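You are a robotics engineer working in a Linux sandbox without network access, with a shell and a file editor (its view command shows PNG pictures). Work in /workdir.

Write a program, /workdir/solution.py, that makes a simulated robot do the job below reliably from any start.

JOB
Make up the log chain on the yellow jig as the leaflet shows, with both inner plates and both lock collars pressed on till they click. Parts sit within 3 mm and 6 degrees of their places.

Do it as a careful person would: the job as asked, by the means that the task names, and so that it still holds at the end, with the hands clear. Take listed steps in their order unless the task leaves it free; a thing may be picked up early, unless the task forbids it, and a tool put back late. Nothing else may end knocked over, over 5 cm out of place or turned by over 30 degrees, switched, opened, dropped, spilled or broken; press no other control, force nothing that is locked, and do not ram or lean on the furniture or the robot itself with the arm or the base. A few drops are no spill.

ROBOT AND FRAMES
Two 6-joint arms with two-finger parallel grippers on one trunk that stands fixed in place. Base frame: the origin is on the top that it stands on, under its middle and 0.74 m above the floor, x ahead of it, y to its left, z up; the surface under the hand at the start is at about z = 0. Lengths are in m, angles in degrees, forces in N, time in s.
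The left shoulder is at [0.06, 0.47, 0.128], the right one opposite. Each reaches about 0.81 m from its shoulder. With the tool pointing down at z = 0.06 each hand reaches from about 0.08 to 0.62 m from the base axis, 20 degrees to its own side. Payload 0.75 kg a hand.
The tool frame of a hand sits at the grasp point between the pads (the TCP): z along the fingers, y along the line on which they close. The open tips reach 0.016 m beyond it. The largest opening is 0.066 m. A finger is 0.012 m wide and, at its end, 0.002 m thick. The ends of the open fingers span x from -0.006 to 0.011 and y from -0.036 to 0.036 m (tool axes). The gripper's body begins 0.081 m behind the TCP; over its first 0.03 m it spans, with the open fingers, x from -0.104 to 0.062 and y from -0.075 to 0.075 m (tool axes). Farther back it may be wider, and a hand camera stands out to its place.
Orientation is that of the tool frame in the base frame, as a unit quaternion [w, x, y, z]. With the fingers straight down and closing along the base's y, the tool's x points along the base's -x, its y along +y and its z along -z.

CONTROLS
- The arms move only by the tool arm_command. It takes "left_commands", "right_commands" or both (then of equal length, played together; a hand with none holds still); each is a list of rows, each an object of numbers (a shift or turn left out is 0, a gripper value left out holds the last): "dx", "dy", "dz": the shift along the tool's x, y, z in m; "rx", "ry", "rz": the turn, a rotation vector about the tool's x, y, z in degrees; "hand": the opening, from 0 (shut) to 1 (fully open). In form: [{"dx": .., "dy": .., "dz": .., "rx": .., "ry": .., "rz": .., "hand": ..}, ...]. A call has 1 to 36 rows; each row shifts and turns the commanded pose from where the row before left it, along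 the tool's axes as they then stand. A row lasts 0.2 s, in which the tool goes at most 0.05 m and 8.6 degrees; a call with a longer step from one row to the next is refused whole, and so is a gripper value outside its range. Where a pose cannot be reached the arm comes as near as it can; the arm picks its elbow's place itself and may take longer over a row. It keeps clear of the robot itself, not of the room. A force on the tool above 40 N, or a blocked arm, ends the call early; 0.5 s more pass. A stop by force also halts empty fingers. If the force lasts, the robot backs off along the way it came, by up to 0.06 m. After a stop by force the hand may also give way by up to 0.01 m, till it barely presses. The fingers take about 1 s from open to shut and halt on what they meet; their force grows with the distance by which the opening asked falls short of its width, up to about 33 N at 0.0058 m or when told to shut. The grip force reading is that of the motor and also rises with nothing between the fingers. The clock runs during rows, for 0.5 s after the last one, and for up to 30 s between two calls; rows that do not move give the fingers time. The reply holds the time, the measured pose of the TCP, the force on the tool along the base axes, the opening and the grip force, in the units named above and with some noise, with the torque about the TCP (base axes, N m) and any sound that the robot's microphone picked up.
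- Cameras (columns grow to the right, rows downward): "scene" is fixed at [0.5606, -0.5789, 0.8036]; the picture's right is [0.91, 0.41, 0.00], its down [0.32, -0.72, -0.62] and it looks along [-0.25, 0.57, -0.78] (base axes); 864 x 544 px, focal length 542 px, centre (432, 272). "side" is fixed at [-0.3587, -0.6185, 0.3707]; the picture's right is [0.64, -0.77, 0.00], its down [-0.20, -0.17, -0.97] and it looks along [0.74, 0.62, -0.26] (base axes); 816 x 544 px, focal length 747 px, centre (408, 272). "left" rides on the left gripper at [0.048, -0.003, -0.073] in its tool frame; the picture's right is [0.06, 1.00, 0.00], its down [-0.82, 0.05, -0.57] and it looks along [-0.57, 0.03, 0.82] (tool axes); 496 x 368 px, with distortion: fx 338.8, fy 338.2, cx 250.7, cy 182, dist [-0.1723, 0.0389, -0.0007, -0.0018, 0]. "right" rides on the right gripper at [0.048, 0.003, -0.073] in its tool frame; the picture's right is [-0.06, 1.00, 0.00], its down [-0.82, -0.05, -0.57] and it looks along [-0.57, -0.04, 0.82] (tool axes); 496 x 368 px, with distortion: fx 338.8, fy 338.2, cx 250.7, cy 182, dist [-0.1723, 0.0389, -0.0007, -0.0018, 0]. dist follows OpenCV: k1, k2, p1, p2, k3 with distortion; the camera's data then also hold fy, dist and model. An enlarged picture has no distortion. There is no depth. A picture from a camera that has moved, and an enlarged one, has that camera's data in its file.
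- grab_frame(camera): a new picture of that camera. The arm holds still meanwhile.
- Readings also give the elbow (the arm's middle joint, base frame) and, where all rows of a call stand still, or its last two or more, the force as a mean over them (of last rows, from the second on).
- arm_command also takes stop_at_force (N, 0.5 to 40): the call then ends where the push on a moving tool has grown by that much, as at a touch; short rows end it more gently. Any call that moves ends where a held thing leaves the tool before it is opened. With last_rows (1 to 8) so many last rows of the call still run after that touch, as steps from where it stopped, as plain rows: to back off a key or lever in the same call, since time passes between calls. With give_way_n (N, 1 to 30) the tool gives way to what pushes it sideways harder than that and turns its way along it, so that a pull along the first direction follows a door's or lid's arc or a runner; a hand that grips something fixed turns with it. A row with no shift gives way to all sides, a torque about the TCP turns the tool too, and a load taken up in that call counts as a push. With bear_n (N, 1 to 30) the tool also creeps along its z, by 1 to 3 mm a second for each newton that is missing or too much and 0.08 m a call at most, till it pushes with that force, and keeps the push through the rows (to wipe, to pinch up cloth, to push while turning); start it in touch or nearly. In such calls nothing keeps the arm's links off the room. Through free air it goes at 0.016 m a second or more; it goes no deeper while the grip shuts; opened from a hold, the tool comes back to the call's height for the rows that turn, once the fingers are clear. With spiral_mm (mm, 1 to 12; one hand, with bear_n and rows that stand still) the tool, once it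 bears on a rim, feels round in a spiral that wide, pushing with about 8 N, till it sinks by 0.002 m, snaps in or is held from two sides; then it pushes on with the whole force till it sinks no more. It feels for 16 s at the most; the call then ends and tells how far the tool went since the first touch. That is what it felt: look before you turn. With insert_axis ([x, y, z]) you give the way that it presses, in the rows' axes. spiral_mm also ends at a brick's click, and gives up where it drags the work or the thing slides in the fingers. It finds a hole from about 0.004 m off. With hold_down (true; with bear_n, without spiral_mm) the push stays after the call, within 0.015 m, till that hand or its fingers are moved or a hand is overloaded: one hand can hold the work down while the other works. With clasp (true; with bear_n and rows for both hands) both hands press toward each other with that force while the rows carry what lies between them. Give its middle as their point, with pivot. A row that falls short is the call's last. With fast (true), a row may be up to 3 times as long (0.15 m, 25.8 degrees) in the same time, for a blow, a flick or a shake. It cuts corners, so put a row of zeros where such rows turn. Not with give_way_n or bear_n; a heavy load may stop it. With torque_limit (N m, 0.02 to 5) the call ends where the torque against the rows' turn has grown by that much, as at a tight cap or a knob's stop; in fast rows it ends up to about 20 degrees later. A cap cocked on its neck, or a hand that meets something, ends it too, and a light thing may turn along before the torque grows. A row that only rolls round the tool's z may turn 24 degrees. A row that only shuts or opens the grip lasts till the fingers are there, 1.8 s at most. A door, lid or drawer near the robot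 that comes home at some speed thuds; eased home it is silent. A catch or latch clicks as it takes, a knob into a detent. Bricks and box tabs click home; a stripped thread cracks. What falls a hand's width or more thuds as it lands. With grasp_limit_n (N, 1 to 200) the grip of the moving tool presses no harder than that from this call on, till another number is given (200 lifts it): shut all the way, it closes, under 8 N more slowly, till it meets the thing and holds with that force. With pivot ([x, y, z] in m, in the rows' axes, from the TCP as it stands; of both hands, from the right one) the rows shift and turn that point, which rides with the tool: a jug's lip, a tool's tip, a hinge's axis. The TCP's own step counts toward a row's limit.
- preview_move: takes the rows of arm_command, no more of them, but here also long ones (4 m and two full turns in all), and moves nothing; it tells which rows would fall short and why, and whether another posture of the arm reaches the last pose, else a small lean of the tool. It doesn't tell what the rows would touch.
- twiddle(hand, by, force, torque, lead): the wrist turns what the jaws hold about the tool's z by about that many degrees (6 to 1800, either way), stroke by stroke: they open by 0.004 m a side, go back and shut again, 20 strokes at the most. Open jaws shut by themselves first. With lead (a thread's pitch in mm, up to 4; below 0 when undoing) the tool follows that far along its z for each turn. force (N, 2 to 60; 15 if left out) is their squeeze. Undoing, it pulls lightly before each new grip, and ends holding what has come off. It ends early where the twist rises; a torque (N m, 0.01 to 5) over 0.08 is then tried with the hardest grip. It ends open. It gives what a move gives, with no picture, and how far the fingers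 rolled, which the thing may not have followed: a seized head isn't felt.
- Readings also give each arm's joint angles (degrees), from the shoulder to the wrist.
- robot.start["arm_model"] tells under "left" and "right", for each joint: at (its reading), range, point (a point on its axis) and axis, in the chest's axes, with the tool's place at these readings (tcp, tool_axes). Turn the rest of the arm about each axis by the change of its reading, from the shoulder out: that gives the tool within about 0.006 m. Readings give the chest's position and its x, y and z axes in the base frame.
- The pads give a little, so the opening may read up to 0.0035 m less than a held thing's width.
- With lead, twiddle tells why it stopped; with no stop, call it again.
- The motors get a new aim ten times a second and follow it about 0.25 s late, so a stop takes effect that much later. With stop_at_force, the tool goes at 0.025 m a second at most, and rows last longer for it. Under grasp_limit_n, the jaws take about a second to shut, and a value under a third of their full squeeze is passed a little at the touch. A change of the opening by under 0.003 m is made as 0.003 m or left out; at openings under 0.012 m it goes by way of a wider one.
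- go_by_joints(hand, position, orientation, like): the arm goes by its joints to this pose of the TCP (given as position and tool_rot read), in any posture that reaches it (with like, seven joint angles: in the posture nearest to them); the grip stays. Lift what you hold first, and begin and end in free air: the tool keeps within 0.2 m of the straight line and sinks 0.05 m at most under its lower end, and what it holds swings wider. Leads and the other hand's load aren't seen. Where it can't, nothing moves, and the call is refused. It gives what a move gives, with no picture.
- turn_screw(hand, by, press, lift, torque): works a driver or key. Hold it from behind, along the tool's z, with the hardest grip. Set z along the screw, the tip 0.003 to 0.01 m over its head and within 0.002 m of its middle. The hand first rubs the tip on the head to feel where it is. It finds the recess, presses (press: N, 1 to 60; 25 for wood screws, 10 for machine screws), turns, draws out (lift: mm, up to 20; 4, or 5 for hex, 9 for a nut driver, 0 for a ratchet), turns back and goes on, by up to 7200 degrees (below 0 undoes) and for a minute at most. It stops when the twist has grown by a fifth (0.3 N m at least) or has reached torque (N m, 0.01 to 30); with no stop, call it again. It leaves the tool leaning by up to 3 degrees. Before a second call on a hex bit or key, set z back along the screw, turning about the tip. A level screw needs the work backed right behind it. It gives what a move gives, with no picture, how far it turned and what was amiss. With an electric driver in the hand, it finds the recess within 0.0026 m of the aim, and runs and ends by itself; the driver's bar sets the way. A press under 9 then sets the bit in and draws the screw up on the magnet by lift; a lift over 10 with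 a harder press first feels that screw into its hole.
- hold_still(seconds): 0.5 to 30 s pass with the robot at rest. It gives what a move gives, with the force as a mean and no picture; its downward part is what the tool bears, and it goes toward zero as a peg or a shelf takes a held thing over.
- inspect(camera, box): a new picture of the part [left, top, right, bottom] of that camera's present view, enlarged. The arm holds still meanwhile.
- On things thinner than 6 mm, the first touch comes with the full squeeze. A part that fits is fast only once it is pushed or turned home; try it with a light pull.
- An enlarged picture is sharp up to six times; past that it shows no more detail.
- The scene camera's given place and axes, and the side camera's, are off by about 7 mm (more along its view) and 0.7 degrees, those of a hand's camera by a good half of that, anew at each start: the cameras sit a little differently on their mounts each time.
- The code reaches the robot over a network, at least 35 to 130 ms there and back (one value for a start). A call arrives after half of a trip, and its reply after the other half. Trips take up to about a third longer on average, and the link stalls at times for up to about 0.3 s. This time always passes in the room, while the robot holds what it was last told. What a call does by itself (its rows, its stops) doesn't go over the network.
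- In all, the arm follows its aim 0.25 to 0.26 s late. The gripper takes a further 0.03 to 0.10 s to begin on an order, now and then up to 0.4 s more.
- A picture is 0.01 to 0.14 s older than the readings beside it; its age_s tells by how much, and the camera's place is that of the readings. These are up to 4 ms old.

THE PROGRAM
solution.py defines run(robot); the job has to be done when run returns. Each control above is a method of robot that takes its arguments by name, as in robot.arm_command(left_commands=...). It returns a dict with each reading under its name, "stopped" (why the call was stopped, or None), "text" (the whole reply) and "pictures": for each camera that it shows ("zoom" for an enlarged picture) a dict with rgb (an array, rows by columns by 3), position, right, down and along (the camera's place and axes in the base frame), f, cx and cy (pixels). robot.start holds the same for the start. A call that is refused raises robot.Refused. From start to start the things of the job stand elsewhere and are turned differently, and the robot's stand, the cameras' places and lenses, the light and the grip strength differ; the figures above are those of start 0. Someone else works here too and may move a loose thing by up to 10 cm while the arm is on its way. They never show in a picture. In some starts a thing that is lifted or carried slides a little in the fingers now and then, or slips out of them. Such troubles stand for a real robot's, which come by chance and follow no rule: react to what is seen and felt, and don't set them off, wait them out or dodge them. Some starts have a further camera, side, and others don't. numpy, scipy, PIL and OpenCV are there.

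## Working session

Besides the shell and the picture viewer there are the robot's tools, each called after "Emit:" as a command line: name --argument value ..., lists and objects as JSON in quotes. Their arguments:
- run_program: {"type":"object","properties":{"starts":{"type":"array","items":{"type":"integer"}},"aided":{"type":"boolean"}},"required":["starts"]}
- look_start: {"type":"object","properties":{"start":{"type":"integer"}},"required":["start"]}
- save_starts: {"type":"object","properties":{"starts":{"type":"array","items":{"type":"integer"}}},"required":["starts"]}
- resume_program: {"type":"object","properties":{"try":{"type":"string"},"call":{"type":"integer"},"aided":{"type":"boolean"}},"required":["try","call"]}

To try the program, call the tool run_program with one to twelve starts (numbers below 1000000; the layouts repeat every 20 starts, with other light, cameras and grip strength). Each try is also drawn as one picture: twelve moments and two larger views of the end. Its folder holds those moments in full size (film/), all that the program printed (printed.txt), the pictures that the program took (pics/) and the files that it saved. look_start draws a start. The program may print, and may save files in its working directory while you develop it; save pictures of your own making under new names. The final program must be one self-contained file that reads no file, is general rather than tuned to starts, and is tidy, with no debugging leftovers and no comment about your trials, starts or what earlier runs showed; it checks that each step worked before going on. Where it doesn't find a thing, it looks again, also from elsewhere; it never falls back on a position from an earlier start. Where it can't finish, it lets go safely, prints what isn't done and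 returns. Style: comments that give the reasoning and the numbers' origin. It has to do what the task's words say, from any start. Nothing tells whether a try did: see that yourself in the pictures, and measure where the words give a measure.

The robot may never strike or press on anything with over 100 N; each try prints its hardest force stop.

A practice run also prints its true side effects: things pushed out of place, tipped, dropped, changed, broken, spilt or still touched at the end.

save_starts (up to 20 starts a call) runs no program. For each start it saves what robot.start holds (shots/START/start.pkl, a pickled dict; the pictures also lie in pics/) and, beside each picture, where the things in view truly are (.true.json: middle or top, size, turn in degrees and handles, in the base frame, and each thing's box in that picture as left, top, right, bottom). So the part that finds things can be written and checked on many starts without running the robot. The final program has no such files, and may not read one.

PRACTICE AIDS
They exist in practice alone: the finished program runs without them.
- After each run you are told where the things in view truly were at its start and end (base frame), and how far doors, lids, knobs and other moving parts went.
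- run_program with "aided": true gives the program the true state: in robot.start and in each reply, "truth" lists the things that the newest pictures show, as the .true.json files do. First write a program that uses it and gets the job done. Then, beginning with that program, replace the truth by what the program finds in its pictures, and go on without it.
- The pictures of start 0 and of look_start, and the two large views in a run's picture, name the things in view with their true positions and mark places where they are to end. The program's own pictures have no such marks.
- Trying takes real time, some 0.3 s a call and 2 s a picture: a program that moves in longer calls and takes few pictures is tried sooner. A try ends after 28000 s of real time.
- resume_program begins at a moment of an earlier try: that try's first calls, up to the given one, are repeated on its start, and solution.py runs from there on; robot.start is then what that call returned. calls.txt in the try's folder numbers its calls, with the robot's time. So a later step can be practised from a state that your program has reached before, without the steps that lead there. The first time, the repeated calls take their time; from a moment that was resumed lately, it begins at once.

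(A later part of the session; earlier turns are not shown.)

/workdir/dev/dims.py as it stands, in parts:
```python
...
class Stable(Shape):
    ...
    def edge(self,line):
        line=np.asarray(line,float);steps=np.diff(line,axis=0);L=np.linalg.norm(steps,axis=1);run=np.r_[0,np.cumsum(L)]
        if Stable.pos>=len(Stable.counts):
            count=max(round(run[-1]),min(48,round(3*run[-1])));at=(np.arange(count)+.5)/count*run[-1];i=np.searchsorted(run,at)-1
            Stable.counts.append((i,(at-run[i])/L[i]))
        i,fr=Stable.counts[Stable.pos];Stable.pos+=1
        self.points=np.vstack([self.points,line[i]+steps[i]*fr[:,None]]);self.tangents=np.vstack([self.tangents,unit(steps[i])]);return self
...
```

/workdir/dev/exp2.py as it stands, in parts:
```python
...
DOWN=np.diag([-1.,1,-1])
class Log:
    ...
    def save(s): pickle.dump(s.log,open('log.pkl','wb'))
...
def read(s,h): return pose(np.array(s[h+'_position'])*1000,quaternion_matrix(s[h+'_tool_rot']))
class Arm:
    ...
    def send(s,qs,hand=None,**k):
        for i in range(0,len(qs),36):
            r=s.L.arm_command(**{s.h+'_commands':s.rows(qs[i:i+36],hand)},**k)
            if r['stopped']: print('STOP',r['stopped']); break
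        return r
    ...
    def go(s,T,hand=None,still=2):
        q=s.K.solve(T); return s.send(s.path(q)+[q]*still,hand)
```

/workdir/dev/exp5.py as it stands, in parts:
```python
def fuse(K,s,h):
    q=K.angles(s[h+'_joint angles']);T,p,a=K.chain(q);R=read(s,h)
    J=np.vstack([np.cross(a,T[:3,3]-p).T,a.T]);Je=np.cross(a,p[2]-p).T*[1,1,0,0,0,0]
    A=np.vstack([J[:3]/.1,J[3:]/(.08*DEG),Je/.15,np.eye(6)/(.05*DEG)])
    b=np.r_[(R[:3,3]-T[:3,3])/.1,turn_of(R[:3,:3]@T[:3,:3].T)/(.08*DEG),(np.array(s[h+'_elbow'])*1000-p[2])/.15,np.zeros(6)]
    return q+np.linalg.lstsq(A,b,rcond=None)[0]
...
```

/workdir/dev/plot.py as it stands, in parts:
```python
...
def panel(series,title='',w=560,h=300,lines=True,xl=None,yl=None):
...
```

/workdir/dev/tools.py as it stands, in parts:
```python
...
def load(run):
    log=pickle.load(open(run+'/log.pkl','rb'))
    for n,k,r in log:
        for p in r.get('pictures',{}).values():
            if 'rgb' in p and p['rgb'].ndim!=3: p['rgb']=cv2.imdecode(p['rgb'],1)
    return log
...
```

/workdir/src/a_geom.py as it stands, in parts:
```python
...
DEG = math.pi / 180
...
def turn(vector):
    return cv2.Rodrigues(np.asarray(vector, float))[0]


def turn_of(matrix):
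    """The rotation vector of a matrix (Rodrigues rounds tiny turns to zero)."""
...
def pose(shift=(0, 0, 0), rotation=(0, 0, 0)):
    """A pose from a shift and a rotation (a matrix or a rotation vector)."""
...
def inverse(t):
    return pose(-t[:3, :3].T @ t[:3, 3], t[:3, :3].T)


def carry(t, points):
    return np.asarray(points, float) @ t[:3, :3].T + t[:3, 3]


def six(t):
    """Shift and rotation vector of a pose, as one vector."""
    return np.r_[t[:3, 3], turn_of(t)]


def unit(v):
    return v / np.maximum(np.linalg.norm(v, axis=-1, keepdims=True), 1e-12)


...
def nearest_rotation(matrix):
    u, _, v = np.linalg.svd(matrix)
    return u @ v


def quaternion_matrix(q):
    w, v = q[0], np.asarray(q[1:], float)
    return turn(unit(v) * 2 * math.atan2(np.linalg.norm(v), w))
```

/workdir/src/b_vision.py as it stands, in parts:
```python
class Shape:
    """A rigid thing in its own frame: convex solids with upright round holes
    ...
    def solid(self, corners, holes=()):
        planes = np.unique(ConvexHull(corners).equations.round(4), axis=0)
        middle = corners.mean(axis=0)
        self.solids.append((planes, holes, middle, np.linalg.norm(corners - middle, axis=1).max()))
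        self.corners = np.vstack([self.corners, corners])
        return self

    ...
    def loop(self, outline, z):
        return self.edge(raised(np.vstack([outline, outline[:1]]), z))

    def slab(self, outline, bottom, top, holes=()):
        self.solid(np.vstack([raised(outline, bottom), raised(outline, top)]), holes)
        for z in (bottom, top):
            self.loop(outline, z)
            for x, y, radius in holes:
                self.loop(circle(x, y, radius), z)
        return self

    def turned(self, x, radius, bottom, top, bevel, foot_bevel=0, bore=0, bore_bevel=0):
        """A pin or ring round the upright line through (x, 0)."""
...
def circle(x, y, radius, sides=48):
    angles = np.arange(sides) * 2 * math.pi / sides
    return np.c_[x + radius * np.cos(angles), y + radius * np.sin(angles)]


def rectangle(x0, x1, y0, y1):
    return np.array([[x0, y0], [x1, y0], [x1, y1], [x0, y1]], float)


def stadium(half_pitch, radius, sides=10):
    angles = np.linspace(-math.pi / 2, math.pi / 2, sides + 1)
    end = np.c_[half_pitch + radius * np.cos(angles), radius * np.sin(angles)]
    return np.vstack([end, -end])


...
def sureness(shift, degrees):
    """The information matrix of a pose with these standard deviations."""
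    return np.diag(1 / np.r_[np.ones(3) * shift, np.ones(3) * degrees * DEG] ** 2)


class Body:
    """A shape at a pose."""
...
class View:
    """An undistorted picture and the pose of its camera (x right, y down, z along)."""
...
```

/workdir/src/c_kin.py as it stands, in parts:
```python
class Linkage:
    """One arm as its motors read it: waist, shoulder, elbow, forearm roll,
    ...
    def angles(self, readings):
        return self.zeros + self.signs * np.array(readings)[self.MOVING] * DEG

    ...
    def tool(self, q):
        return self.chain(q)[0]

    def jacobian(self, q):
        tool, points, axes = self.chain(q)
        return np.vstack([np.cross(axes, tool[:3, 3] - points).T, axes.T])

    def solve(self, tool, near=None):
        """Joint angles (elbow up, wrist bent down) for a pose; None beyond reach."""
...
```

```bash
cd /workdir; head -66 runs/008_start7/printed.txt | cut -c1-250
```

```text
go 3.30 [ 0.   -1.3   1.12 -0.24 -0.68 -0.32] [ 1.71 -1.47 -5.58] [5.2, -7.4, 0.4]
hold 4.40 [-0.06 -0.96  0.48 -0.08 -0.16 -0.31] [ 1.37 -0.9  -5.93] [4.1, -7.4, 1.1]
hold 5.50 [-0.01 -0.85  0.36 -0.15 -0.04 -0.29] [ 1.19 -0.9  -5.61] [3.8, -7.6, 0.4]
hold 6.60 [-0.   -0.84  0.35 -0.14 -0.04 -0.29] [ 1.1  -0.89 -5.51] [4.8, -8.2, 0.5]
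hold 7.70 [-0.01 -0.83  0.35 -0.14 -0.06 -0.29] [ 1.1  -0.82 -5.42] [3.6, -6.2, 1.1]
hold 8.80 [-0.   -0.81  0.36 -0.14 -0.08 -0.29] [ 1.02 -0.83 -5.25] [3.1, -6.3, 1.3]
hold 9.90 [ 0.   -0.79  0.33 -0.16 -0.07 -0.29] [ 1.03 -0.73 -5.19] [3.5, -5.6, -0.2]
hold 11.10 [-0.   -0.78  0.3  -0.17 -0.06 -0.29] [ 1.02 -0.63 -5.26] [2.7, -6.2, 0.1]
hold 12.20 [-0.01 -0.77  0.3  -0.17 -0.08 -0.29] [ 1.03 -0.56 -5.18] [3.1, -4.7, 1.1]
hold3 15.80 [ 0.   -0.72  0.29 -0.15 -0.11 -0.29] [ 0.87 -0.51 -4.8 ] [1.9, -4.2, 0.1]
hold3 19.40 [ 0.   -0.6   0.18 -0.1  -0.05 -0.29] [ 0.59 -0.39 -4.34] [1.9, -4.3, 0.8]
hold3 23.00 [ 0.01 -0.56  0.18 -0.1  -0.08 -0.29] [ 0.51 -0.32 -3.97] [3.4, -3.1, -0.2]
zero 23.80 [ 0.01 -0.56  0.18 -0.11 -0.08 -0.21] [ 0.5  -0.32 -3.97] [1.8, -4.2, 0.0]
zero 24.70 [ 0.01 -0.55  0.17 -0.11 -0.04 -0.21] [ 0.53 -0.37 -3.91] [1.4, -3.2, 0.2]
zero 25.50 [ 0.01 -0.53  0.17 -0.09 -0.05 -0.21] [ 0.45 -0.41 -3.72] [1.7, -3.7, 0.4]
zero 26.30 [ 0.01 -0.52  0.18 -0.09 -0.06 -0.21] [ 0.45 -0.42 -3.63] [1.9, -3.0, 0.6]
zero 27.10 [ 0.02 -0.52  0.19 -0.09 -0.07 -0.21] [ 0.37 -0.43 -3.55] [2.3, -2.6, -0.2]
zero 27.90 [ 0.02 -0.52  0.19 -0.09 -0.07 -0.21] [ 0.37 -0.43 -3.55] [0.6, -3.4, -0.3]
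zero 28.80 [ 0.02 -0.5   0.18 -0.09 -0.07 -0.21] [ 0.36 -0.42 -3.44] [1.9, -3.0, 0.4]
zero 29.60 [ 0.02 -0.49  0.18 -0.09 -0.08 -0.21] [ 0.37 -0.34 -3.35] [0.8, -3.3, -1.3]
other 30.40 [ 0.05 -0.43  0.11 -0.15 -0.03 -0.2 ] [ 0.25 -0.31 -3.23] [2.3, -2.4, 0.0]
other 31.20 [ 0.05 -0.43  0.11 -0.15 -0.03 -0.2 ] [ 0.25 -0.31 -3.23] [1.2, -2.4, 0.2]
other 32.10 [ 0.05 -0.41  0.12 -0.15 -0.06 -0.2 ] [ 0.26 -0.24 -2.97] [1.9, -2.7, 0.5]
other 32.90 [ 0.05 -0.41  0.13 -0.15 -0.07 -0.2 ] [ 0.26 -0.25 -2.88] [1.1, -1.7, -0.5]
other 33.70 [ 0.05 -0.4   0.14 -0.14 -0.08 -0.2 ] [ 0.18 -0.26 -2.79] [1.7, -2.0, -0.7]
other 34.50 [ 0.05 -0.4   0.14 -0.14 -0.08 -0.2 ] [ 0.18 -0.26 -2.79] [1.4, -1.9, 0.2]
pitch 35.40 [ 0.05 -0.39  0.14 -0.14  0.01 -0.2 ] [ 0.35 -0.57 -2.7 ] [1.2, -2.0, -0.6]
pitch 36.20 [ 0.06 -0.39  0.15 -0.17  0.16 -0.2 ] [ 0.6  -1.02 -2.67] [2.8, -5.0, 1.4]
pitch 37.00 [ 0.07 -0.35  0.1  -0.17  0.17  0.08] [ 0.51 -0.91 -2.52] [1.3, -0.8, -0.6]
pitch 37.80 [ 0.07 -0.35  0.08 -0.17  0.2   0.08] [ 0.49 -0.93 -2.69] [1.5, -0.3, -1.2]
pitch 38.60 [ 0.05 -0.3  -0.09 -0.11  0.32  0.08] [ 0.4  -0.75 -3.11] [3.8, -4.6, 1.2]
pitch 39.50 [ 0.02 -0.3  -0.1  -0.13  0.41  0.07] [ 0.75 -0.88 -3.12] [2.6, -5.6, 1.1]
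pitch 40.30 [ 0.03 -0.28 -0.13 -0.14  0.43  0.07] [ 0.71 -0.78 -3.16] [3.4, -4.5, 1.5]
pitch 41.10 [ 0.03 -0.28 -0.14 -0.14  0.52  0.07] [ 0.79 -1.09 -3.17] [2.6, -5.0, 1.4]
pitch 41.90 [ 0.05 -0.29 -0.31 -0.12  0.53  0.08] [ 0.34 -0.62 -4.18] [2.5, -2.2, 0.3]
pitch 42.80 [ 0.06 -0.28 -0.36 -0.12  0.4   0.08] [-0.03 -0.11 -4.28] [1.2, -2.9, 0.9]
pitch 43.60 [ 0.05 -0.27 -0.37 -0.11  0.39  0.08] [-0.07 -0.03 -4.29] [1.4, -2.1, -1.1]
pitch 44.50 [ 0.05 -0.26 -0.37 -0.11  0.49  0.08] [ 0.09 -0.32 -4.19] [2.4, -3.8, 0.1]
pitch 45.30 [ 0.03 -0.24 -0.41 -0.14  0.32  0.07] [ 0.02  0.47 -4.22] [1.2, -0.3, -1.1]
pitch 46.10 [ 0.03 -0.24 -0.41 -0.15  0.39  0.07] [ 0.19  0.27 -4.16] [-0.3, 0.5, -0.9]
roll 47.00 [ 0.05 -0.23 -0.39 -0.05  0.15  0.08] [-0.65  0.72 -4.04] [0.1, 0.4, -0.9]
roll 47.80 [ 0.05 -0.23 -0.37  0.05  0.15  0.08] [-0.96  0.47 -3.94] [1.0, -3.1, -0.1]
roll 48.60 [ 0.04 -0.22 -0.37  0.05  0.22  0.08] [-0.76  0.28 -3.87] [1.4, -3.5, 0.9]
roll 49.40 [ 0.05 -0.21 -0.41  0.15  0.24  0.08] [-1.17  0.14 -3.9 ] [1.4, -2.9, -0.7]
roll 50.20 [ 0.05 -0.2  -0.41  0.25  0.22  0.08] [-1.47  0.05 -3.82] [0.8, -3.3, 0.0]
roll 51.10 [ 0.04 -0.19 -0.36 -0.14  0.26  0.09] [-0.09  0.42 -3.53] [1.6, -2.2, -0.1]
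roll 51.90 [ 0.04 -0.19 -0.34 -0.04  0.19  0.09] [-0.5   0.45 -3.43] [0.3, 0.3, -1.2]
roll 52.70 [ 0.05 -0.18 -0.34  0.06  0.2   0.09] [-0.82  0.21 -3.32] [0.5, 0.3, -1.3]
roll 53.50 [ 0.05 -0.18 -0.3   0.16  0.16  0.09] [-1.1   0.01 -3.12] [1.1, -2.1, -1.0]
roll 54.40 [ 0.05 -0.18 -0.3   0.26  0.16  0.09] [-1.41 -0.16 -3.12] [0.8, -1.0, -0.4]
down 55.20 [ 0.04 -0.16 -0.13  0.26 -0.04  0.08] [-1.4  -0.08 -2.04] [1.2, -2.5, 0.9]
down 56.00 [ 0.06 -0.13 -0.13  0.19  0.17  0.09] [-0.99 -0.66 -1.87] [0.9, -4.5, 1.1]
down 56.80 [ 0.05 -0.12 -0.27  0.16  0.2   0.08] [-1.01 -0.16 -2.46] [2.8, -4.8, 2.1]
down 57.60 [ 0.04 -0.11 -0.12  0.16  0.01  0.08] [-1.01 -0.07 -1.55] [1.7, -3.8, 0.7]
down 58.50 [ 0.03 -0.08  0.02  0.18  0.01  0.07] [-0.7  -0.52 -0.57] [1.1, -3.3, 0.5]
down 59.30 [ 0.03 -0.04  0.18  0.17 -0.04  0.07] [-0.51 -0.89  0.59] [1.2, -2.6, 0.8]
down 60.10 [ 0.03 -0.02  0.31  0.16 -0.03  0.07] [-0.2  -1.39  1.4 ] [0.9, -4.1, 1.9]
down 60.90 [ 0.04 -0.02  0.01  0.18  0.08  0.06] [-0.68 -0.72 -0.16] [2.4, -4.2, 1.5]
down 61.80 [ 0.04  0.   -0.11  0.17  0.11  0.06] [-0.89 -0.4  -0.57] [2.1, -4.4, 0.5]
down 62.60 [ 0.04  0.05 -0.02  0.16 -0.01  0.06] [-0.87 -0.33  0.36] [0.7, -1.6, 0.2]
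down 63.40 [ 0.03  0.04 -0.14  0.16  0.11  0.06] [-0.83 -0.24 -0.37] [2.1, -3.6, 1.9]
down 64.20 [ 0.03  0.07 -0.23  0.16  0.1   0.05] [-1.    0.1  -0.57] [2.4, -4.4, 0.8]
down 65.00 [ 0.03  0.12 -0.12  0.17  0.03  0.05] [-0.91 -0.05  0.38] [1.8, -3.6, 0.7]
down 65.90 [ 0.03  0.16 -0.14  0.16  0.14  0.05] [-0.79 -0.37  0.64] [1.2, -3.0, 1.7]
down 66.70 [ 0.01  0.24 -0.26  0.19  0.19  0.04] [-0.82 -0.02  0.71] [2.6, -3.5, 0.7]
down 67.50 [ 0.01  0.28 -0.23  0.2   0.26  0.04] [-0.7  -0.36  1.18] [0.9, -2.1, 1.0]
```

```bash
cd /workdir && sed -n '1,/^def main/p' dev/exp4.py | grep -v '^def main' > dev/exp5.py && cat >> dev/exp5.py <<'EOF'
def main(L):
    h='left';a=Arm(L,h);K=a.K;rng=np.random.default_rng(1);b=Arm(L,'right');b.go(pose([330,-420,200],DOWN))
    def now(): return fuse(K,L.s,h)
    E=np.eye(6)*DEG;out={}
    T=pose([300,30,140],turn(Z*.3)@DOWN);a.go(T,still=2)
    def step(d,k):
        q=a.q+d;a.send([q+E[5]*k*s for s in (1,-1,1,-1,0)] if k else [q]*2);return np.r_[a.q,now()]/DEG
    for k in (0,1):
        for j,st,n in ((5,.12,7),(4,.1,8),(3,.1,8),(0,.1,9),(2,.2,9)):
            if k==0 and j in(3,4): continue
            out[k,j]=np.array([step(E[j]*0,k)]+[step(E[j]*st*s,k) for s in [1]*n+[-1]*n])
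    out[1,1]=np.array([step(E[1]*0,k)]+[step(E[1]*.3*s,k) for s in [1]*9+[-1]*9])
    pickle.dump(out,open('R.pkl','wb'))
EOF
cat src/a_geom.py src/c_kin.py dev/exp2.py dev/exp5.py > solution.py
cat > tmp/t.py <<'EOF'
for f in ('src/a_geom.py','dev/tools.py','dev/plot.py'): exec(open(f).read())
out=pickle.load(open(sorted(glob.glob('runs/*/R.pkl'))[-1],'rb'));pan=[]
for (k,j),D in out.items():
    D=D-D[0];t=range(len(D));pan.append(panel([(t,D[:,6+i]) for i in range(6)]+[(t,D[:,j])],f'kick {k} joint {j} (r,g,b,or,pu,cy; grey cmd)'))
save(pan,'tmp/a.png')
EOF
```

```text
(no output)
```

Emit:
run_program --starts '[7]' --aided true

```text
start 7: the program ran to its end; ended at 230 s after 161 calls; force stops 0; side effects: none; picture: runs/009_start7/film.png
truly, at the start (base frame, m): pin link middle [0.187, 0.218, 0.029], turned -5.0 degrees; bush link middle [0.208, 0.32, 0.017], turned 3.0 degrees; chain roller middle [0.301, 0.36, 0.013], turned 135.0 degrees; chain roller middle [0.163, 0.035, 0.013], turned 176.0 degrees; brass shim middle [0.13, 0.111, 0.001], turned 9.0 degrees; bush link middle [0.059, 0.317, 0.017], turned -117.0 degrees; chain roller middle [0.098, -0.111, 0.013], turned 6.0 degrees; chain roller middle [0.091, -0.166, 0.013], turned -51.0 degrees; brass shim middle [0.192, 0.119, 0.001], turned 127.0 degrees; spur plate middle [0.332, -0.21, 0.014], turned -90.0 degrees; inner plate middle [0.173, -0.214, 0.014], turned -94.0 degrees; lock collar middle [0.333, -0.039, 0.006], turned 99.0 degrees; inner plate middle [0.237, -0.211, 0.014], turned -77.0 degrees; lock collar middle [0.317, -0.29, 0.006], turned 175.0 degrees; leaflet middle [0.516, 0.118, 0.133], turned -89.0 degrees; sanding arbor middle [0.205, -0.38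, 0.061], turned -90.0 degrees
truly, at the end (base frame, m): pin link middle [0.187, 0.218, 0.029], turned -5.0 degrees; bush link middle [0.208, 0.32, 0.017], turned 3.0 degrees; chain roller middle [0.301, 0.36, 0.013], turned 135.0 degrees; chain roller middle [0.163, 0.035, 0.013], turned 176.0 degrees; brass shim middle [0.13, 0.111, 0.001], turned 9.0 degrees; bush link middle [0.059, 0.317, 0.017], turned -117.0 degrees; chain roller middle [0.098, -0.111, 0.013], turned 6.0 degrees; chain roller middle [0.091, -0.166, 0.013], turned -51.0 degrees; brass shim middle [0.192, 0.119, 0.001], turned 127.0 degrees; spur plate middle [0.332, -0.21, 0.014], turned -90.0 degrees; inner plate middle [0.173, -0.214, 0.014], turned -94.0 degrees; lock collar middle [0.333, -0.039, 0.006], turned 99.0 degrees; inner plate middle [0.237, -0.211, 0.014], turned -77.0 degrees; lock collar middle [0.317, -0.29, 0.006], turned 175.0 degrees; wide washer middle [0.335, -0.4, 0.014], turned 90.0 degrees; pilot drill middle [0.205, -0.44, 0.059], turned 90.0 degrees
```

```bash
cd /workdir; python3 tmp/t.py
```

```text
(no output)
```

View /workdir/tmp/a.png

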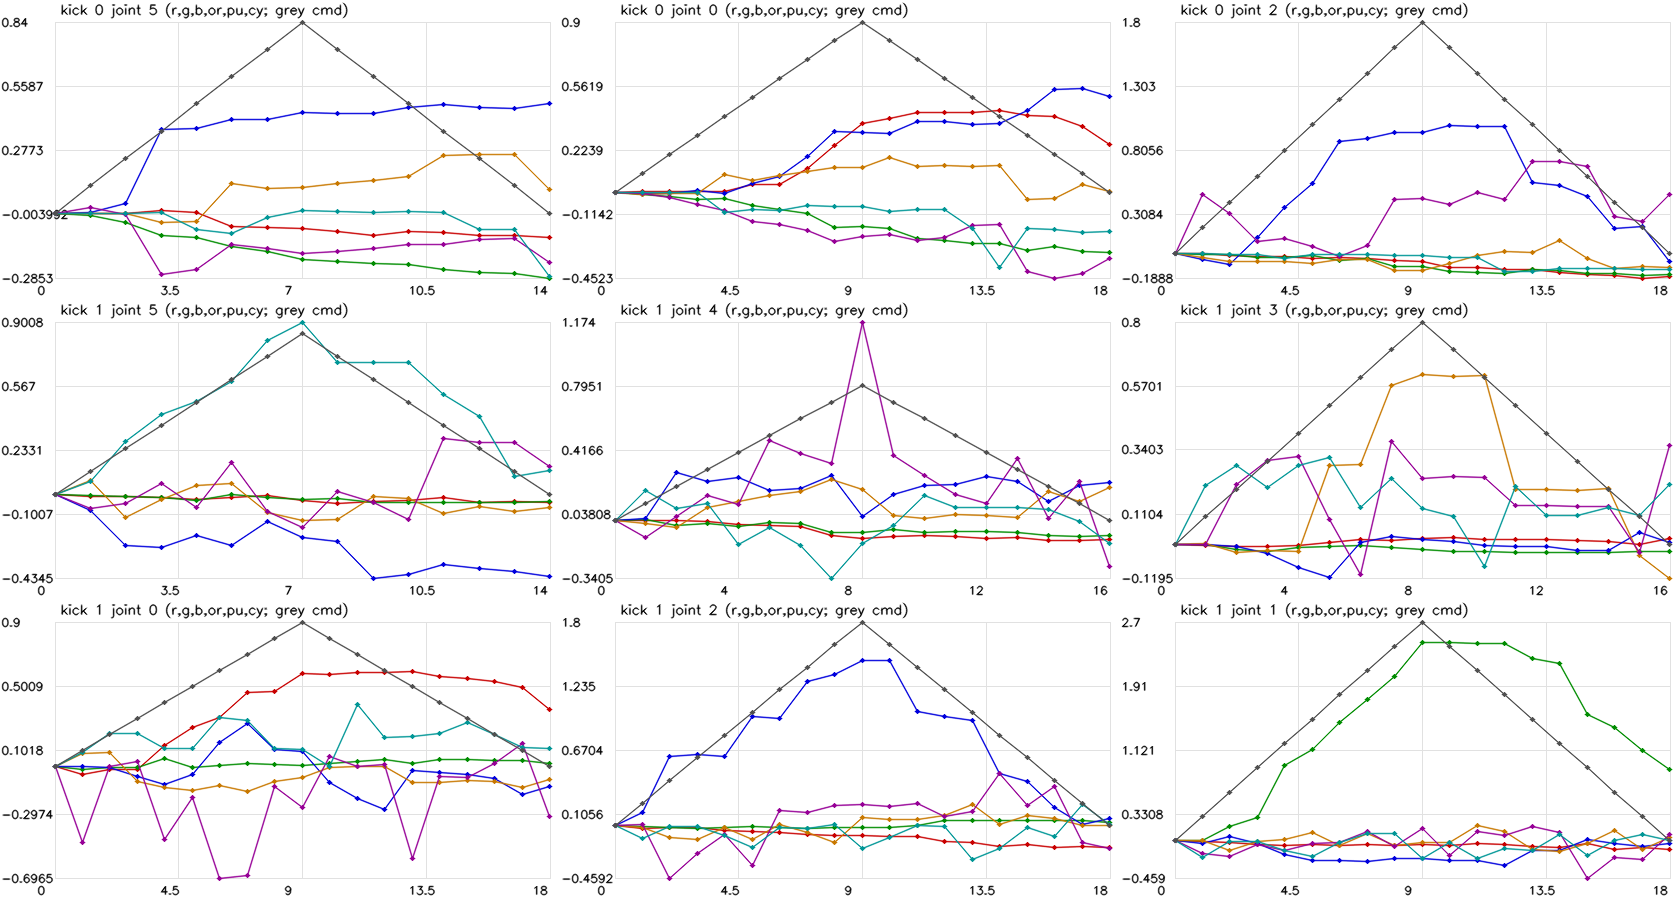

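```bash
cd /workdir && sed -n '1,/^def main/p' dev/exp4.py | grep -v '^def main' > dev/exp5.py && cat >> dev/exp5.py <<'EOF'
def main(L):
    h='left';a=Arm(L,h);K=a.K;rng=np.random.default_rng(1);b=Arm(L,'right');b.go(pose([330,-420,200],DOWN));t0=time.time()
    def now(): return fuse(K,L.s,h)
    for P in ([300,30,100],[230,230,100],[370,20,100]):
        T=pose(P,turn(Z*rng.uniform(-1,1))@DOWN);a.go(T,still=2)
        rad=unit((T[:3,3]-K.shoulder)*[1,1,0]);tan=np.cross(Z,rad);B=np.array([rad,tan,Z])
        def err(T1): d=K.tool(now());return np.r_[B@(d[:3,3]-T1[:3,3]),(B@turn_of(d[:3,:3]@T1[:3,:3].T))[2]/DEG]
        for name,up,side,n,pw,still in (('a',24,9,8,2,0),('b',24,0,8,2,0),('c',24,9,14,2,1),('d',24,9,5,1,1)):
            E=[];E2=[]
            for k in range(7):
                T1=T.copy();T1[:3,3]+=rng.normal(0,1.5,3)
                offs=[(Z*up+tan*side)*s for s in (.4,.8,1)]+[(Z*up+tan*side)*s**pw for s in np.linspace(1,0,n+1)[1:]]+[Z*0]*still
                a.send([K.solve(pose(o)@T1) for o in offs]);E.append(err(T1))
                a.send([K.solve(pose(-Z*d)@T1) for d in (1,2.5,4,5.5,6.5,7)]);E2.append(err(pose(-7*Z)@T1)-E[-1])
            print(P[0],name,np.mean(E,0),'sd',np.std(E,0),'| then',np.mean(E2,0),np.std(E2,0))
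    print(time.time()-t0,L.s['clock'])
EOF
cat src/a_geom.py src/c_kin.py dev/exp2.py dev/exp5.py > solution.py
```

```text
(no output)
```

Emit:
run_program --starts '[8]' --aided true

```text
start 8: the program ran to its end; ended at 417 s after 172 calls; force stops 0; side effects: none; picture: runs/010_start8/film.png
truly, at the start (base frame, m): pin link middle [0.24, 0.134, 0.029], turned -87.0 degrees; bush link middle [0.18, 0.239, 0.017], turned -1.0 degrees; chain roller middle [0.174, 0.314, 0.013], turned 74.0 degrees; chain roller middle [0.178, 0.011, 0.013], turned -85.0 degrees; brass shim middle [0.4, 0.204, 0.001], turned -30.0 degrees; bush link middle [0.466, 0.311, 0.017], turned 122.0 degrees; chain roller middle [0.434, -0.024, 0.013], turned -76.0 degrees; chain roller middle [0.286, 0.002, 0.013], turned -91.0 degrees; brass shim middle [0.372, 0.279, 0.001], turned 115.0 degrees; spur plate middle [0.447, -0.215, 0.014], turned -93.0 degrees; inner plate middle [0.232, -0.134, 0.002], turned -114.0 degrees; lock collar middle [0.485, -0.062, 0.006], turned -10.0 degrees; inner plate middle [0.355, -0.21, 0.014], turned -90.0 degrees; lock collar middle [0.373, -0.124, 0.006], turned 175.0 degrees; sanding arbor middle [0.305, -0.38, 0.061], turned -90.0 degrees; leaflet middle [0.643, -0.009, 0.133], turned -90.0 degrees
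truly, at the end (base frame, m): pin link middle [0.176, 0.141, 0.029], turned -95.0 degrees; bush link middle [0.18, 0.239, 0.017], turned -1.0 degrees; chain roller middle [0.174, 0.314, 0.013], turned 74.0 degrees; chain roller middle [0.178, 0.011, 0.013], turned -85.0 degrees; brass shim middle [0.4, 0.204, 0.001], turned -30.0 degrees; bush link middle [0.466, 0.311, 0.017], turned 122.0 degrees; chain roller middle [0.434, -0.024, 0.013], turned -76.0 degrees; chain roller middle [0.286, 0.002, 0.013], turned -91.0 degrees; brass shim middle [0.372, 0.279, 0.001], turned 115.0 degrees; spur plate middle [0.447, -0.215, 0.014], turned -93.0 degrees; inner plate middle [0.232, -0.134, 0.002], turned -114.0 degrees; lock collar middle [0.485, -0.062, 0.006], turned -10.0 degrees; inner plate middle [0.355, -0.21, 0.014], turned -90.0 degrees; lock collar middle [0.373, -0.124, 0.006], turned 175.0 degrees; pilot drill middle [0.305, -0.44, 0.059], turned 90.0 degrees; sanding arbor middle [0.305, -0.38, 0.061], turned -90.0 degrees
300 a [ 1.79  3.07  2.12 -0.22] sd [0.26 0.25 0.8  0.02] | then [-0.07 -0.56  1.78 -0.01] [0.47 0.18 0.73 0.04]
300 b [ 2.39  0.41  1.75 -0.21] sd [0.36 1.41 1.59 0.01] | then [ 0.24  0.03  2.4  -0.01] [0.34 0.24 0.94 0.02]
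300 c [ 2.63  2.49  3.27 -0.23] sd [0.37 0.21 2.64 0.04] | then [ 0.23 -0.32  1.67 -0.  ] [0.36 0.18 1.01 0.05]
300 d [ 2.87  2.62  1.99 -0.25] sd [0.49 0.26 2.5  0.04] | then [ 0.04 -0.23  1.92  0.  ] [0.37 0.28 0.74 0.02]
230 a [ 3.21  1.96  4.91 -0.15] sd [0.31 0.28 0.21 0.02] | then [ 0.07 -0.56 -0.3   0.01] [0.34 0.22 0.36 0.03]
230 b [ 3.15  0.72  4.77 -0.13] sd [0.31 0.82 0.2  0.04] | then [ 0.26 -0.08  0.26 -0.01] [0.31 0.16 0.28 0.03]
230 c [ 4.51  2.24  4.72 -0.14] sd [0.68 0.45 0.38 0.02] | then [ 0.32 -0.32  0.33  0.01] [0.59 0.29 0.32 0.01]
230 d [ 4.78  2.57  4.83 -0.11] sd [0.3  0.28 0.53 0.03] | then [ 0.23 -0.28  0.09 -0.  ] [0.34 0.28 0.51 0.02]
370 a [ 4.01  3.95 -2.28  0.04] sd [0.46 0.3  4.32 0.03] | then [ 0.03 -0.3  -0.02 -0.01] [0.45 0.17 1.26 0.03]
370 b [ 4.    2.2  -2.4   0.04] sd [0.21 1.2  3.75 0.02] | then [ 0.01 -0.09  0.32 -0.01] [0.48 0.12 1.04 0.02]
370 c [ 4.14  4.18 -3.04  0.03] sd [0.37 0.29 2.95 0.03] | then [-0.13 -0.36  0.06  0.02] [0.39 0.35 1.01 0.03]
370 d [ 3.73  4.49 -0.76  0.02] sd [0.47 0.35 4.1  0.02] | then [-0.17 -0.16 -0.07  0.02] [0.58 0.18 1.68 0.03]
453.57516837120056 417.1
```

```bash
cd /workdir && cat > src/d_parts.py <<'EOF'
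# Sizes of the kit, measured in enlarged pictures. Each part's frame has its
# origin in the middle of its underside, x along its length and z up.
HALF_PITCH, PLATE_RADIUS, PLATE = 33.0, 16.0, 4.0
ENDS = (-HALF_PITCH, HALF_PITCH)
OUTLINE = stadium(HALF_PITCH, PLATE_RADIUS)
SPUR = np.array([[18, 16], [4, 40], [-4, 40], [-18, 16]], float)
JIG_TOP, PAD_TOP, PEG_TOP, RAIL_TOP = 12.0, 16.3, 42.6, 12.0
PIN_RADIUS, PIN_TOP, BUSH_RADIUS, BUSH_TOP = 5.35, 57.0, 8.0, 35.0


def jig_shape():
    jig = Shape().slab(rectangle(-134.4, 134.4, -35.5, 35.5), 0, JIG_TOP)
    for side in (-1, 1):
        jig.slab(rectangle(side * 50.4, side * 119.5, -18.5, 18.5), JIG_TOP, PAD_TOP)
        jig.slab(rectangle(-41.5, 41.5, side * 17.3, side * 21.5), JIG_TOP, JIG_TOP + 3.7)
        jig.turned(side * 3 * HALF_PITCH, PIN_RADIUS, PAD_TOP, PEG_TOP, 2)
        for y in (-27, 27):
            jig.loop(circle(side * 125, y, 3.5), JIG_TOP + 1)
    return jig


def finger_corners(gap, back):
    """The corners of both fingers' cross-sections so far behind their tips (tool frame)."""
    share = np.reshape(back, (-1, 1, 1)) / 35
    tip = np.array([[9.1, 0, 16], [-1, 0, 16], [-1, 1.6, 16], [9.1, 1.6, 16]])
    rear = np.array([[15.7, 3.8, -19], [-13.8, 3.5, -19], [-14.3, 17, -19], [16, 17.3, -19]])
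    corners = tip + share * (rear - tip) + Y * gap / 2
    return corners, corners * (1, -1, 1)


def finger_shape(gap):
    fingers = Shape()
    for tip, middle, rear in finger_corners(gap, [0, 35, 70]):
        fingers.solid(np.vstack([tip, rear])).edge(np.vstack([tip, tip[:1]]))
        for line in zip(tip, middle):
            fingers.edge(line)
    return fingers


def hand_points(gap):
    """Points over the fingers, the gripper's body and the camera (tool frame)."""
    rings = np.concatenate(finger_corners(gap, [0, 4, 8, 13, 19, 26, 34, 44, 56, 70, 85]))
    between = (rings + np.roll(rings, 1, axis=1)) / 2
    body = itertools.product(np.linspace(-104, 62, 7), np.linspace(-75, 75, 6), (-81, -130))
    camera = itertools.product((35, 85), (-25, 25), (-60, -110))
    return np.vstack([rings.reshape(-1, 3), between.reshape(-1, 3), list(body), list(camera)])


PINCH = np.array([4.0, 0, 16])           # midway between the fingertips, in the tool frame
OPENING = 66.0
EOF
cat > src/e_arm.py <<'EOF'
class Setback(Exception):
    """A step didn't go as it should; the caller looks again and retries."""


def camera_pose(picture):
    axes = np.column_stack([picture["right"], picture["down"], picture["along"]])
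    return pose(np.array(picture["position"]) * 1000, nearest_rotation(axes))


def cautious(information, shift, degrees):
    """A fit's information, allowing for errors that the fit cannot know of."""
    return np.linalg.inv(4 * np.linalg.inv(information + sureness(100, 30)) + np.linalg.inv(sureness(shift, degrees)))


class Arm:
    """One arm with its hand camera. Poses are true ones over the table; joint
    angles are those that the motors read."""

    # What the readings leave out: where the arm's foot stands, an offset in each
    # joint (the waist's is part of the foot's) and how the camera sits on the hand.
    DOUBT = np.r_[[8] * 3, np.array([0.7, 0.7, 3, 0.01, 1.5, 1.5, 4, 3, 2]) * DEG, [4] * 3, [0.4 * DEG] * 3]
    # The controller keeps the waist from turning over 76.5 degrees towards the trunk.
    INWARD = 74 * DEG

    def __init__(self, robot, side):
        self.robot, self.side = robot, side
        self.outward = 1 if side == "left" else -1
        self.linkage = Linkage(robot.start, side)
        self.take(robot.start)
        self.given_mount = inverse(self.linkage.tool(self.q)) @ camera_pose(robot.start["pictures"][side])
        self.sightings = []
        self.adopt(np.zeros(18))
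        self.aim, self.aim_known = self.q.copy(), False
        self.lag = np.zeros(6)
        # Room for the lag before each joint's end. The shoulder leans back no farther
        # than over its own foot (a wall may be near), and the elbow is never straight.
        self.low, self.high = self.linkage.low + 4 * DEG, self.linkage.high - 3 * DEG
        self.low[1:5] = np.array([-14, 22, -75, 25]) * DEG
        self.high[3] = 75 * DEG
        self.low[0], self.high[0] = sorted((-self.outward * self.INWARD, self.outward * 45 * DEG))

    # ---- readings and calibration

    def take(self, reply):
        """Joint angles from all readings: the tool's place is finer than the angles' 0.1 degrees."""
        def reading(name):
            return np.array(reply[f"{self.side}_{name}"])

        q = self.linkage.angles(reading("joint angles"))
        tool = self.linkage.tool(q)
        misses = np.r_[reading("position") * 1000 - tool[:3, 3],
                       turn_of(quaternion_matrix(reading("tool_rot")) @ tool[:3, :3].T), np.zeros(6)]
        noise = np.r_[[0.1] * 3, [0.08 * DEG] * 3, [0.05 * DEG] * 6]
        slopes = np.vstack([self.linkage.jacobian(q), np.eye(6)])
        self.q = q + np.linalg.lstsq(slopes / noise[:, None], misses / noise, rcond=None)[0]
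        self.gap, self.squeeze = reading("gripper_width") * 1000, reading("grasp_force")
        self.force = reading("force")
        self.reply = reply

    def adopt(self, errors):
        self.errors = errors
        shoulder = pose(self.linkage.shoulder)
        self.foot = shoulder @ pose(errors[:3], errors[3:6]) @ inverse(shoulder)
        self.offsets = errors[6:12]
        self.mount = self.given_mount @ pose(errors[12:15], errors[15:])

    def tool(self, q=None):
        return self.foot @ self.linkage.tool((self.q if q is None else q) + self.offsets)

    def joints(self, tool):
        """The joint angles for a pose of the tool, or None if it can't be had."""
        q = self.linkage.solve(inverse(self.foot) @ tool, near=np.zeros(6))
        if q is None:
            return None
        q = q - self.offsets
        return q if np.all(q > self.low) and np.all(q < self.high) else None

    def misses(self, errors, sightings):
        """How far from their known poses the things were seen, in standard deviations."""
        self.adopt(errors)
        return np.array([root @ six(inverse(known) @ (self.mount if q is None else self.tool(q) @ self.mount) @ seen)
                         for q, known, seen, root in sightings])

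    def learn(self, view, body, information, on_hand=False):
        """Refit the errors with one more sighting of a body whose true pose is
        known: the jig, or the fingers, which stand at the tool frame's origin."""
        trust = cautious(information, 0.1, 0.3) if on_hand else cautious(information, 0.5, 0.12)
        self.sightings.append((None if on_hand else view.q, np.eye(4) if on_hand else self.landmark,
                               inverse(view.pose) @ body.pose, np.linalg.cholesky(trust).T))
        errors = self.errors
        for _ in range(4):
            now = self.misses(errors, self.sightings)
            slopes = np.stack([self.misses(errors + step, self.sightings) - now
                               for step in np.diag(self.DOUBT) * 1e-3], axis=-1) * 1e3
            weight = 1 / np.sqrt(1 + np.sum(now ** 2, axis=1) / 30)
            slopes = np.vstack([(slopes * weight[:, None, None]).reshape(-1, 18), np.eye(18)])
            misses = np.r_[(now * weight[:, None]).ravel(), errors / self.DOUBT]
            errors = errors - np.linalg.lstsq(slopes, misses, rcond=None)[0] * self.DOUBT
        self.adopt(errors)

    # ---- pictures

    def look(self, points=None):
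        """A picture, enlarged to take in the given points."""
        box = np.array([[0, 0], [496, 368]])
        if points is not None:
            local = carry(inverse(self.tool() @ self.mount), points)
            flat = local[:, :2] / np.maximum(local[:, 2:], 1)
            # The lens draws a point at radius r in by about 1 / (1 + 0.17 r^2).
            pixels = flat / (1 + 0.17 * np.minimum(np.sum(flat ** 2, axis=1, keepdims=True), 1.5)) * 338 + (250, 183)
            box = np.array([np.clip(pixels.min(axis=0) - 10, 0, box[1] - 90), np.clip(pixels.max(axis=0) + 10, 90, box[1])])
        picture = self.robot.inspect(camera=self.side, box=box.astype(int).ravel().tolist())["pictures"]["zoom"]
        q = self.linkage.solve(camera_pose(picture) @ inverse(self.given_mount), near=self.q)
        self.q = self.q if q is None else q
        view = View(picture, self.tool() @ self.mount)
        view.q, view.blinds = self.q, [Body(finger_shape(self.gap), self.tool())]
        return view

    # ---- motion

    def sag(self, q):
        """The aim that makes up for the arm's weight: about 1.25 degrees in the
        shoulder at half a metre's reach, and 0.6 in the elbow under a level forearm."""
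        fore = math.sin(q[1] + q[2])
        return np.array([0, -0.75 * (math.sin(q[1]) + fore), -0.6 * fore, 0, 0, 0]) * DEG

    def send(self, aims, gap=None):
        """One row for each aim, or more where a row would be too long."""
        rows, last = [], self.aim
        for aim in aims:
            step = six(inverse(self.linkage.tool(last)) @ self.linkage.tool(aim))
            count = 1 + int(max(np.linalg.norm(step[:3]) / 46, np.linalg.norm(step[3:]) / (8.2 * DEG)))
            tools = [self.linkage.tool(q) for q in np.linspace(last, aim, count + 1)]
            for before, after in zip(tools, tools[1:]):
                step = six(inverse(before) @ after)
                rows.append(dict(zip(("dx", "dy", "dz", "rx", "ry", "rz"), np.r_[step[:3] / 1000, step[3:] / DEG].tolist())))
            last = aim
        if gap is not None:
            rows[0]["hand"] = float(np.clip(gap / OPENING, 0, 1))
        for i in range(0, len(rows), 36):
            self.take(self.robot.arm_command(**{self.side + "_commands": rows[i:i + 36]}))
            if self.reply["stopped"] or "out of reach" in self.reply["text"]:
                self.aim, self.aim_known = self.q.copy(), False
                raise Setback(self.reply["stopped"] or "a pose was out of reach")
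        self.aim = last

    def regain_aim(self):
        """Rows are steps from the commanded pose, which is unknown at first and
        after a stop; a move by joints to where the tool is sets it anew."""
        aim = self.q + self.sag(self.q)
        tool = self.linkage.tool(aim)
        vector = turn_of(tool)
        angle = np.linalg.norm(vector)
        try:
            self.take(self.robot.go_by_joints(
                hand=self.side, position=(tool[:3, 3] / 1000).tolist(), like=list(self.reply[self.side + "_joint angles"]),
                orientation=[math.cos(angle / 2), *(unit(vector) * math.sin(angle / 2)).tolist()]))
        except self.robot.Refused:
            return
        self.aim, self.aim_known = aim, True
EOF
cat > dev/harness.py <<'EOF'
import pickle,time,traceback
np.set_printoptions(precision=2,suppress=True,linewidth=200)
class Log:
    def __init__(s,robot):
        s.r=robot; s.log=[]; s.start=robot.start; s.last=robot.start; s.add('start',{},robot.start); s.Refused=robot.Refused; s.notes=[]; s.truth=robot.start.get('truth')
    def add(s,name,k,r):
        q=dict(r); q['pictures']={c:dict(p,rgb=cv2.imencode('.png',p['rgb'])[1]) for c,p in r.get('pictures',{}).items()}
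        s.log.append((name,k,q))
        if r.get('truth'): s.truth=r['truth']
    def note(s,*a): s.notes.append((len(s.log)-1,)+a)
    def __getattr__(s,name):
        def f(**k):
            r=getattr(s.r,name)(**k)
            s.add(name,k,r)
            if 'left_position' in r: s.last=r
            return r
        return f
    def save(s): pickle.dump(s.log,open('log.pkl','wb'));pickle.dump(s.notes,open('notes.pkl','wb'))
def run(robot):
    global L
    L=Log(robot);t=time.time();c=time.process_time()
    try: main(L)
    finally: L.save();print('real %.0f cpu %.0f'%(time.time()-t,time.process_time()-c))
EOF
python3 - <<'EOF'
import pickle,numpy as np
for s in range(20):
    st=pickle.load(open(f'/workdir/shots/{s}/start.pkl','rb'));print(s,st['left_position'],st['right_position'],st['chest position'],st['arm_model']['left']['point'][1],list(st['pictures']))
EOF
```

```text
0 [0.287, 0.0207, 0.222] [0.2926, -0.199, 0.2952] [0.0002, -0.0, 0.1281] [0.06, 0.47, 0.0] ['scene', 'right', 'left', 'side']
1 [0.3875, 0.3062, 0.2597] [0.3476, -0.0574, 0.2217] [0.0002, 0.0001, 0.1281] [0.06, 0.47, 0.0] ['scene', 'right', 'left', 'side']
2 [0.3499, 0.0399, 0.2215] [0.2879, -0.2054, 0.3016] [-0.0, 0.0, 0.128] [0.06, 0.47, 0.0] ['scene', 'right', 'left', 'side']
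3 [0.2725, 0.2265, 0.3075] [0.3466, -0.0589, 0.2216] [-0.0001, 0.0003, 0.1281] [0.06, 0.47, 0.0] ['scene', 'right', 'left', 'side']
4 [0.3355, 0.1093, 0.2533] [0.3357, -0.1071, 0.2474] [-0.0, -0.0, 0.128] [0.06, 0.47, 0.0] ['scene', 'right', 'left', 'side']
5 [0.3385, 0.2456, 0.2465] [0.2831, -0.048, 0.2601] [-0.0001, -0.0001, 0.128] [0.06, 0.47, 0.0] ['scene', 'right', 'left', 'side']
6 [0.2838, 0.0539, 0.2669] [0.3112, -0.167, 0.2245] [-0.0001, -0.0002, 0.1281] [0.06, 0.47, 0.0] ['scene', 'right', 'left', 'side']
7 [0.3498, 0.0447, 0.2219] [0.3412, -0.2415, 0.2245] [0.0, 0.0002, 0.1281] [0.06, 0.47, 0.0] ['scene', 'right', 'left', 'side']
8 [0.3458, 0.0649, 0.2218] [0.316, -0.1581, 0.2237] [0.0001, 0.0, 0.128] [0.06, 0.47, 0.0] ['scene', 'right', 'left', 'side']
9 [0.3227, 0.1436, 0.2232] [0.3097, -0.1697, 0.2652] [-0.0001, 0.0, 0.1279] [0.06, 0.47, 0.0] ['scene', 'right', 'left', 'side']
10 [0.3057, 0.1771, 0.2607] [0.3166, -0.1556, 0.2762] [-0.0001, 0.0001, 0.128] [0.06, 0.47, 0.0] ['scene', 'right', 'left', 'side']
11 [0.3692, 0.1956, 0.2236] [0.325, -0.1356, 0.2231] [-0.0001, -0.0, 0.128] [0.06, 0.47, 0.0] ['scene', 'right', 'left', 'side']
12 [0.3404, 0.0908, 0.2218] [0.326, -0.1326, 0.2238] [-0.0001, 0.0, 0.1279] [0.06, 0.47, 0.0] ['scene', 'right', 'left', 'side']
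13 [0.3465, 0.0636, 0.2217] [0.3637, -0.2048, 0.224] [-0.0, 0.0, 0.128] [0.06, 0.47, 0.0] ['scene', 'right', 'left', 'side']
14 [0.3915, 0.332, 0.2244] [0.2869, -0.0241, 0.2596] [-0.0, -0.0, 0.1281] [0.06, 0.47, 0.0] ['scene', 'right', 'left', 'side']
15 [0.3394, 0.0964, 0.2226] [0.3244, -0.1365, 0.2231] [-0.0002, 0.0, 0.1281] [0.06, 0.47, 0.0] ['scene', 'right', 'left', 'side']
16 [0.3316, 0.1209, 0.2227] [0.3163, -0.1555, 0.2239] [0.0001, 0.0001, 0.1281] [0.06, 0.47, 0.0] ['scene', 'right', 'left', 'side']
17 [0.3381, 0.1013, 0.2226] [0.3866, -0.2598, 0.2236] [-0.0, 0.0001, 0.128] [0.06, 0.47, 0.0] ['scene', 'right', 'left', 'side']
18 [0.2957, 0.1958, 0.3061] [0.3442, -0.0717, 0.2426] [-0.0001, -0.0, 0.1282] [0.06, 0.47, 0.0] ['scene', 'right', 'left', 'side']
19 [0.3439, 0.0757, 0.2218] [0.3942, -0.2622, 0.2243] [0.0001, -0.0001, 0.128] [0.06, 0.47, 0.0] ['scene', 'right', 'left', 'side']
```

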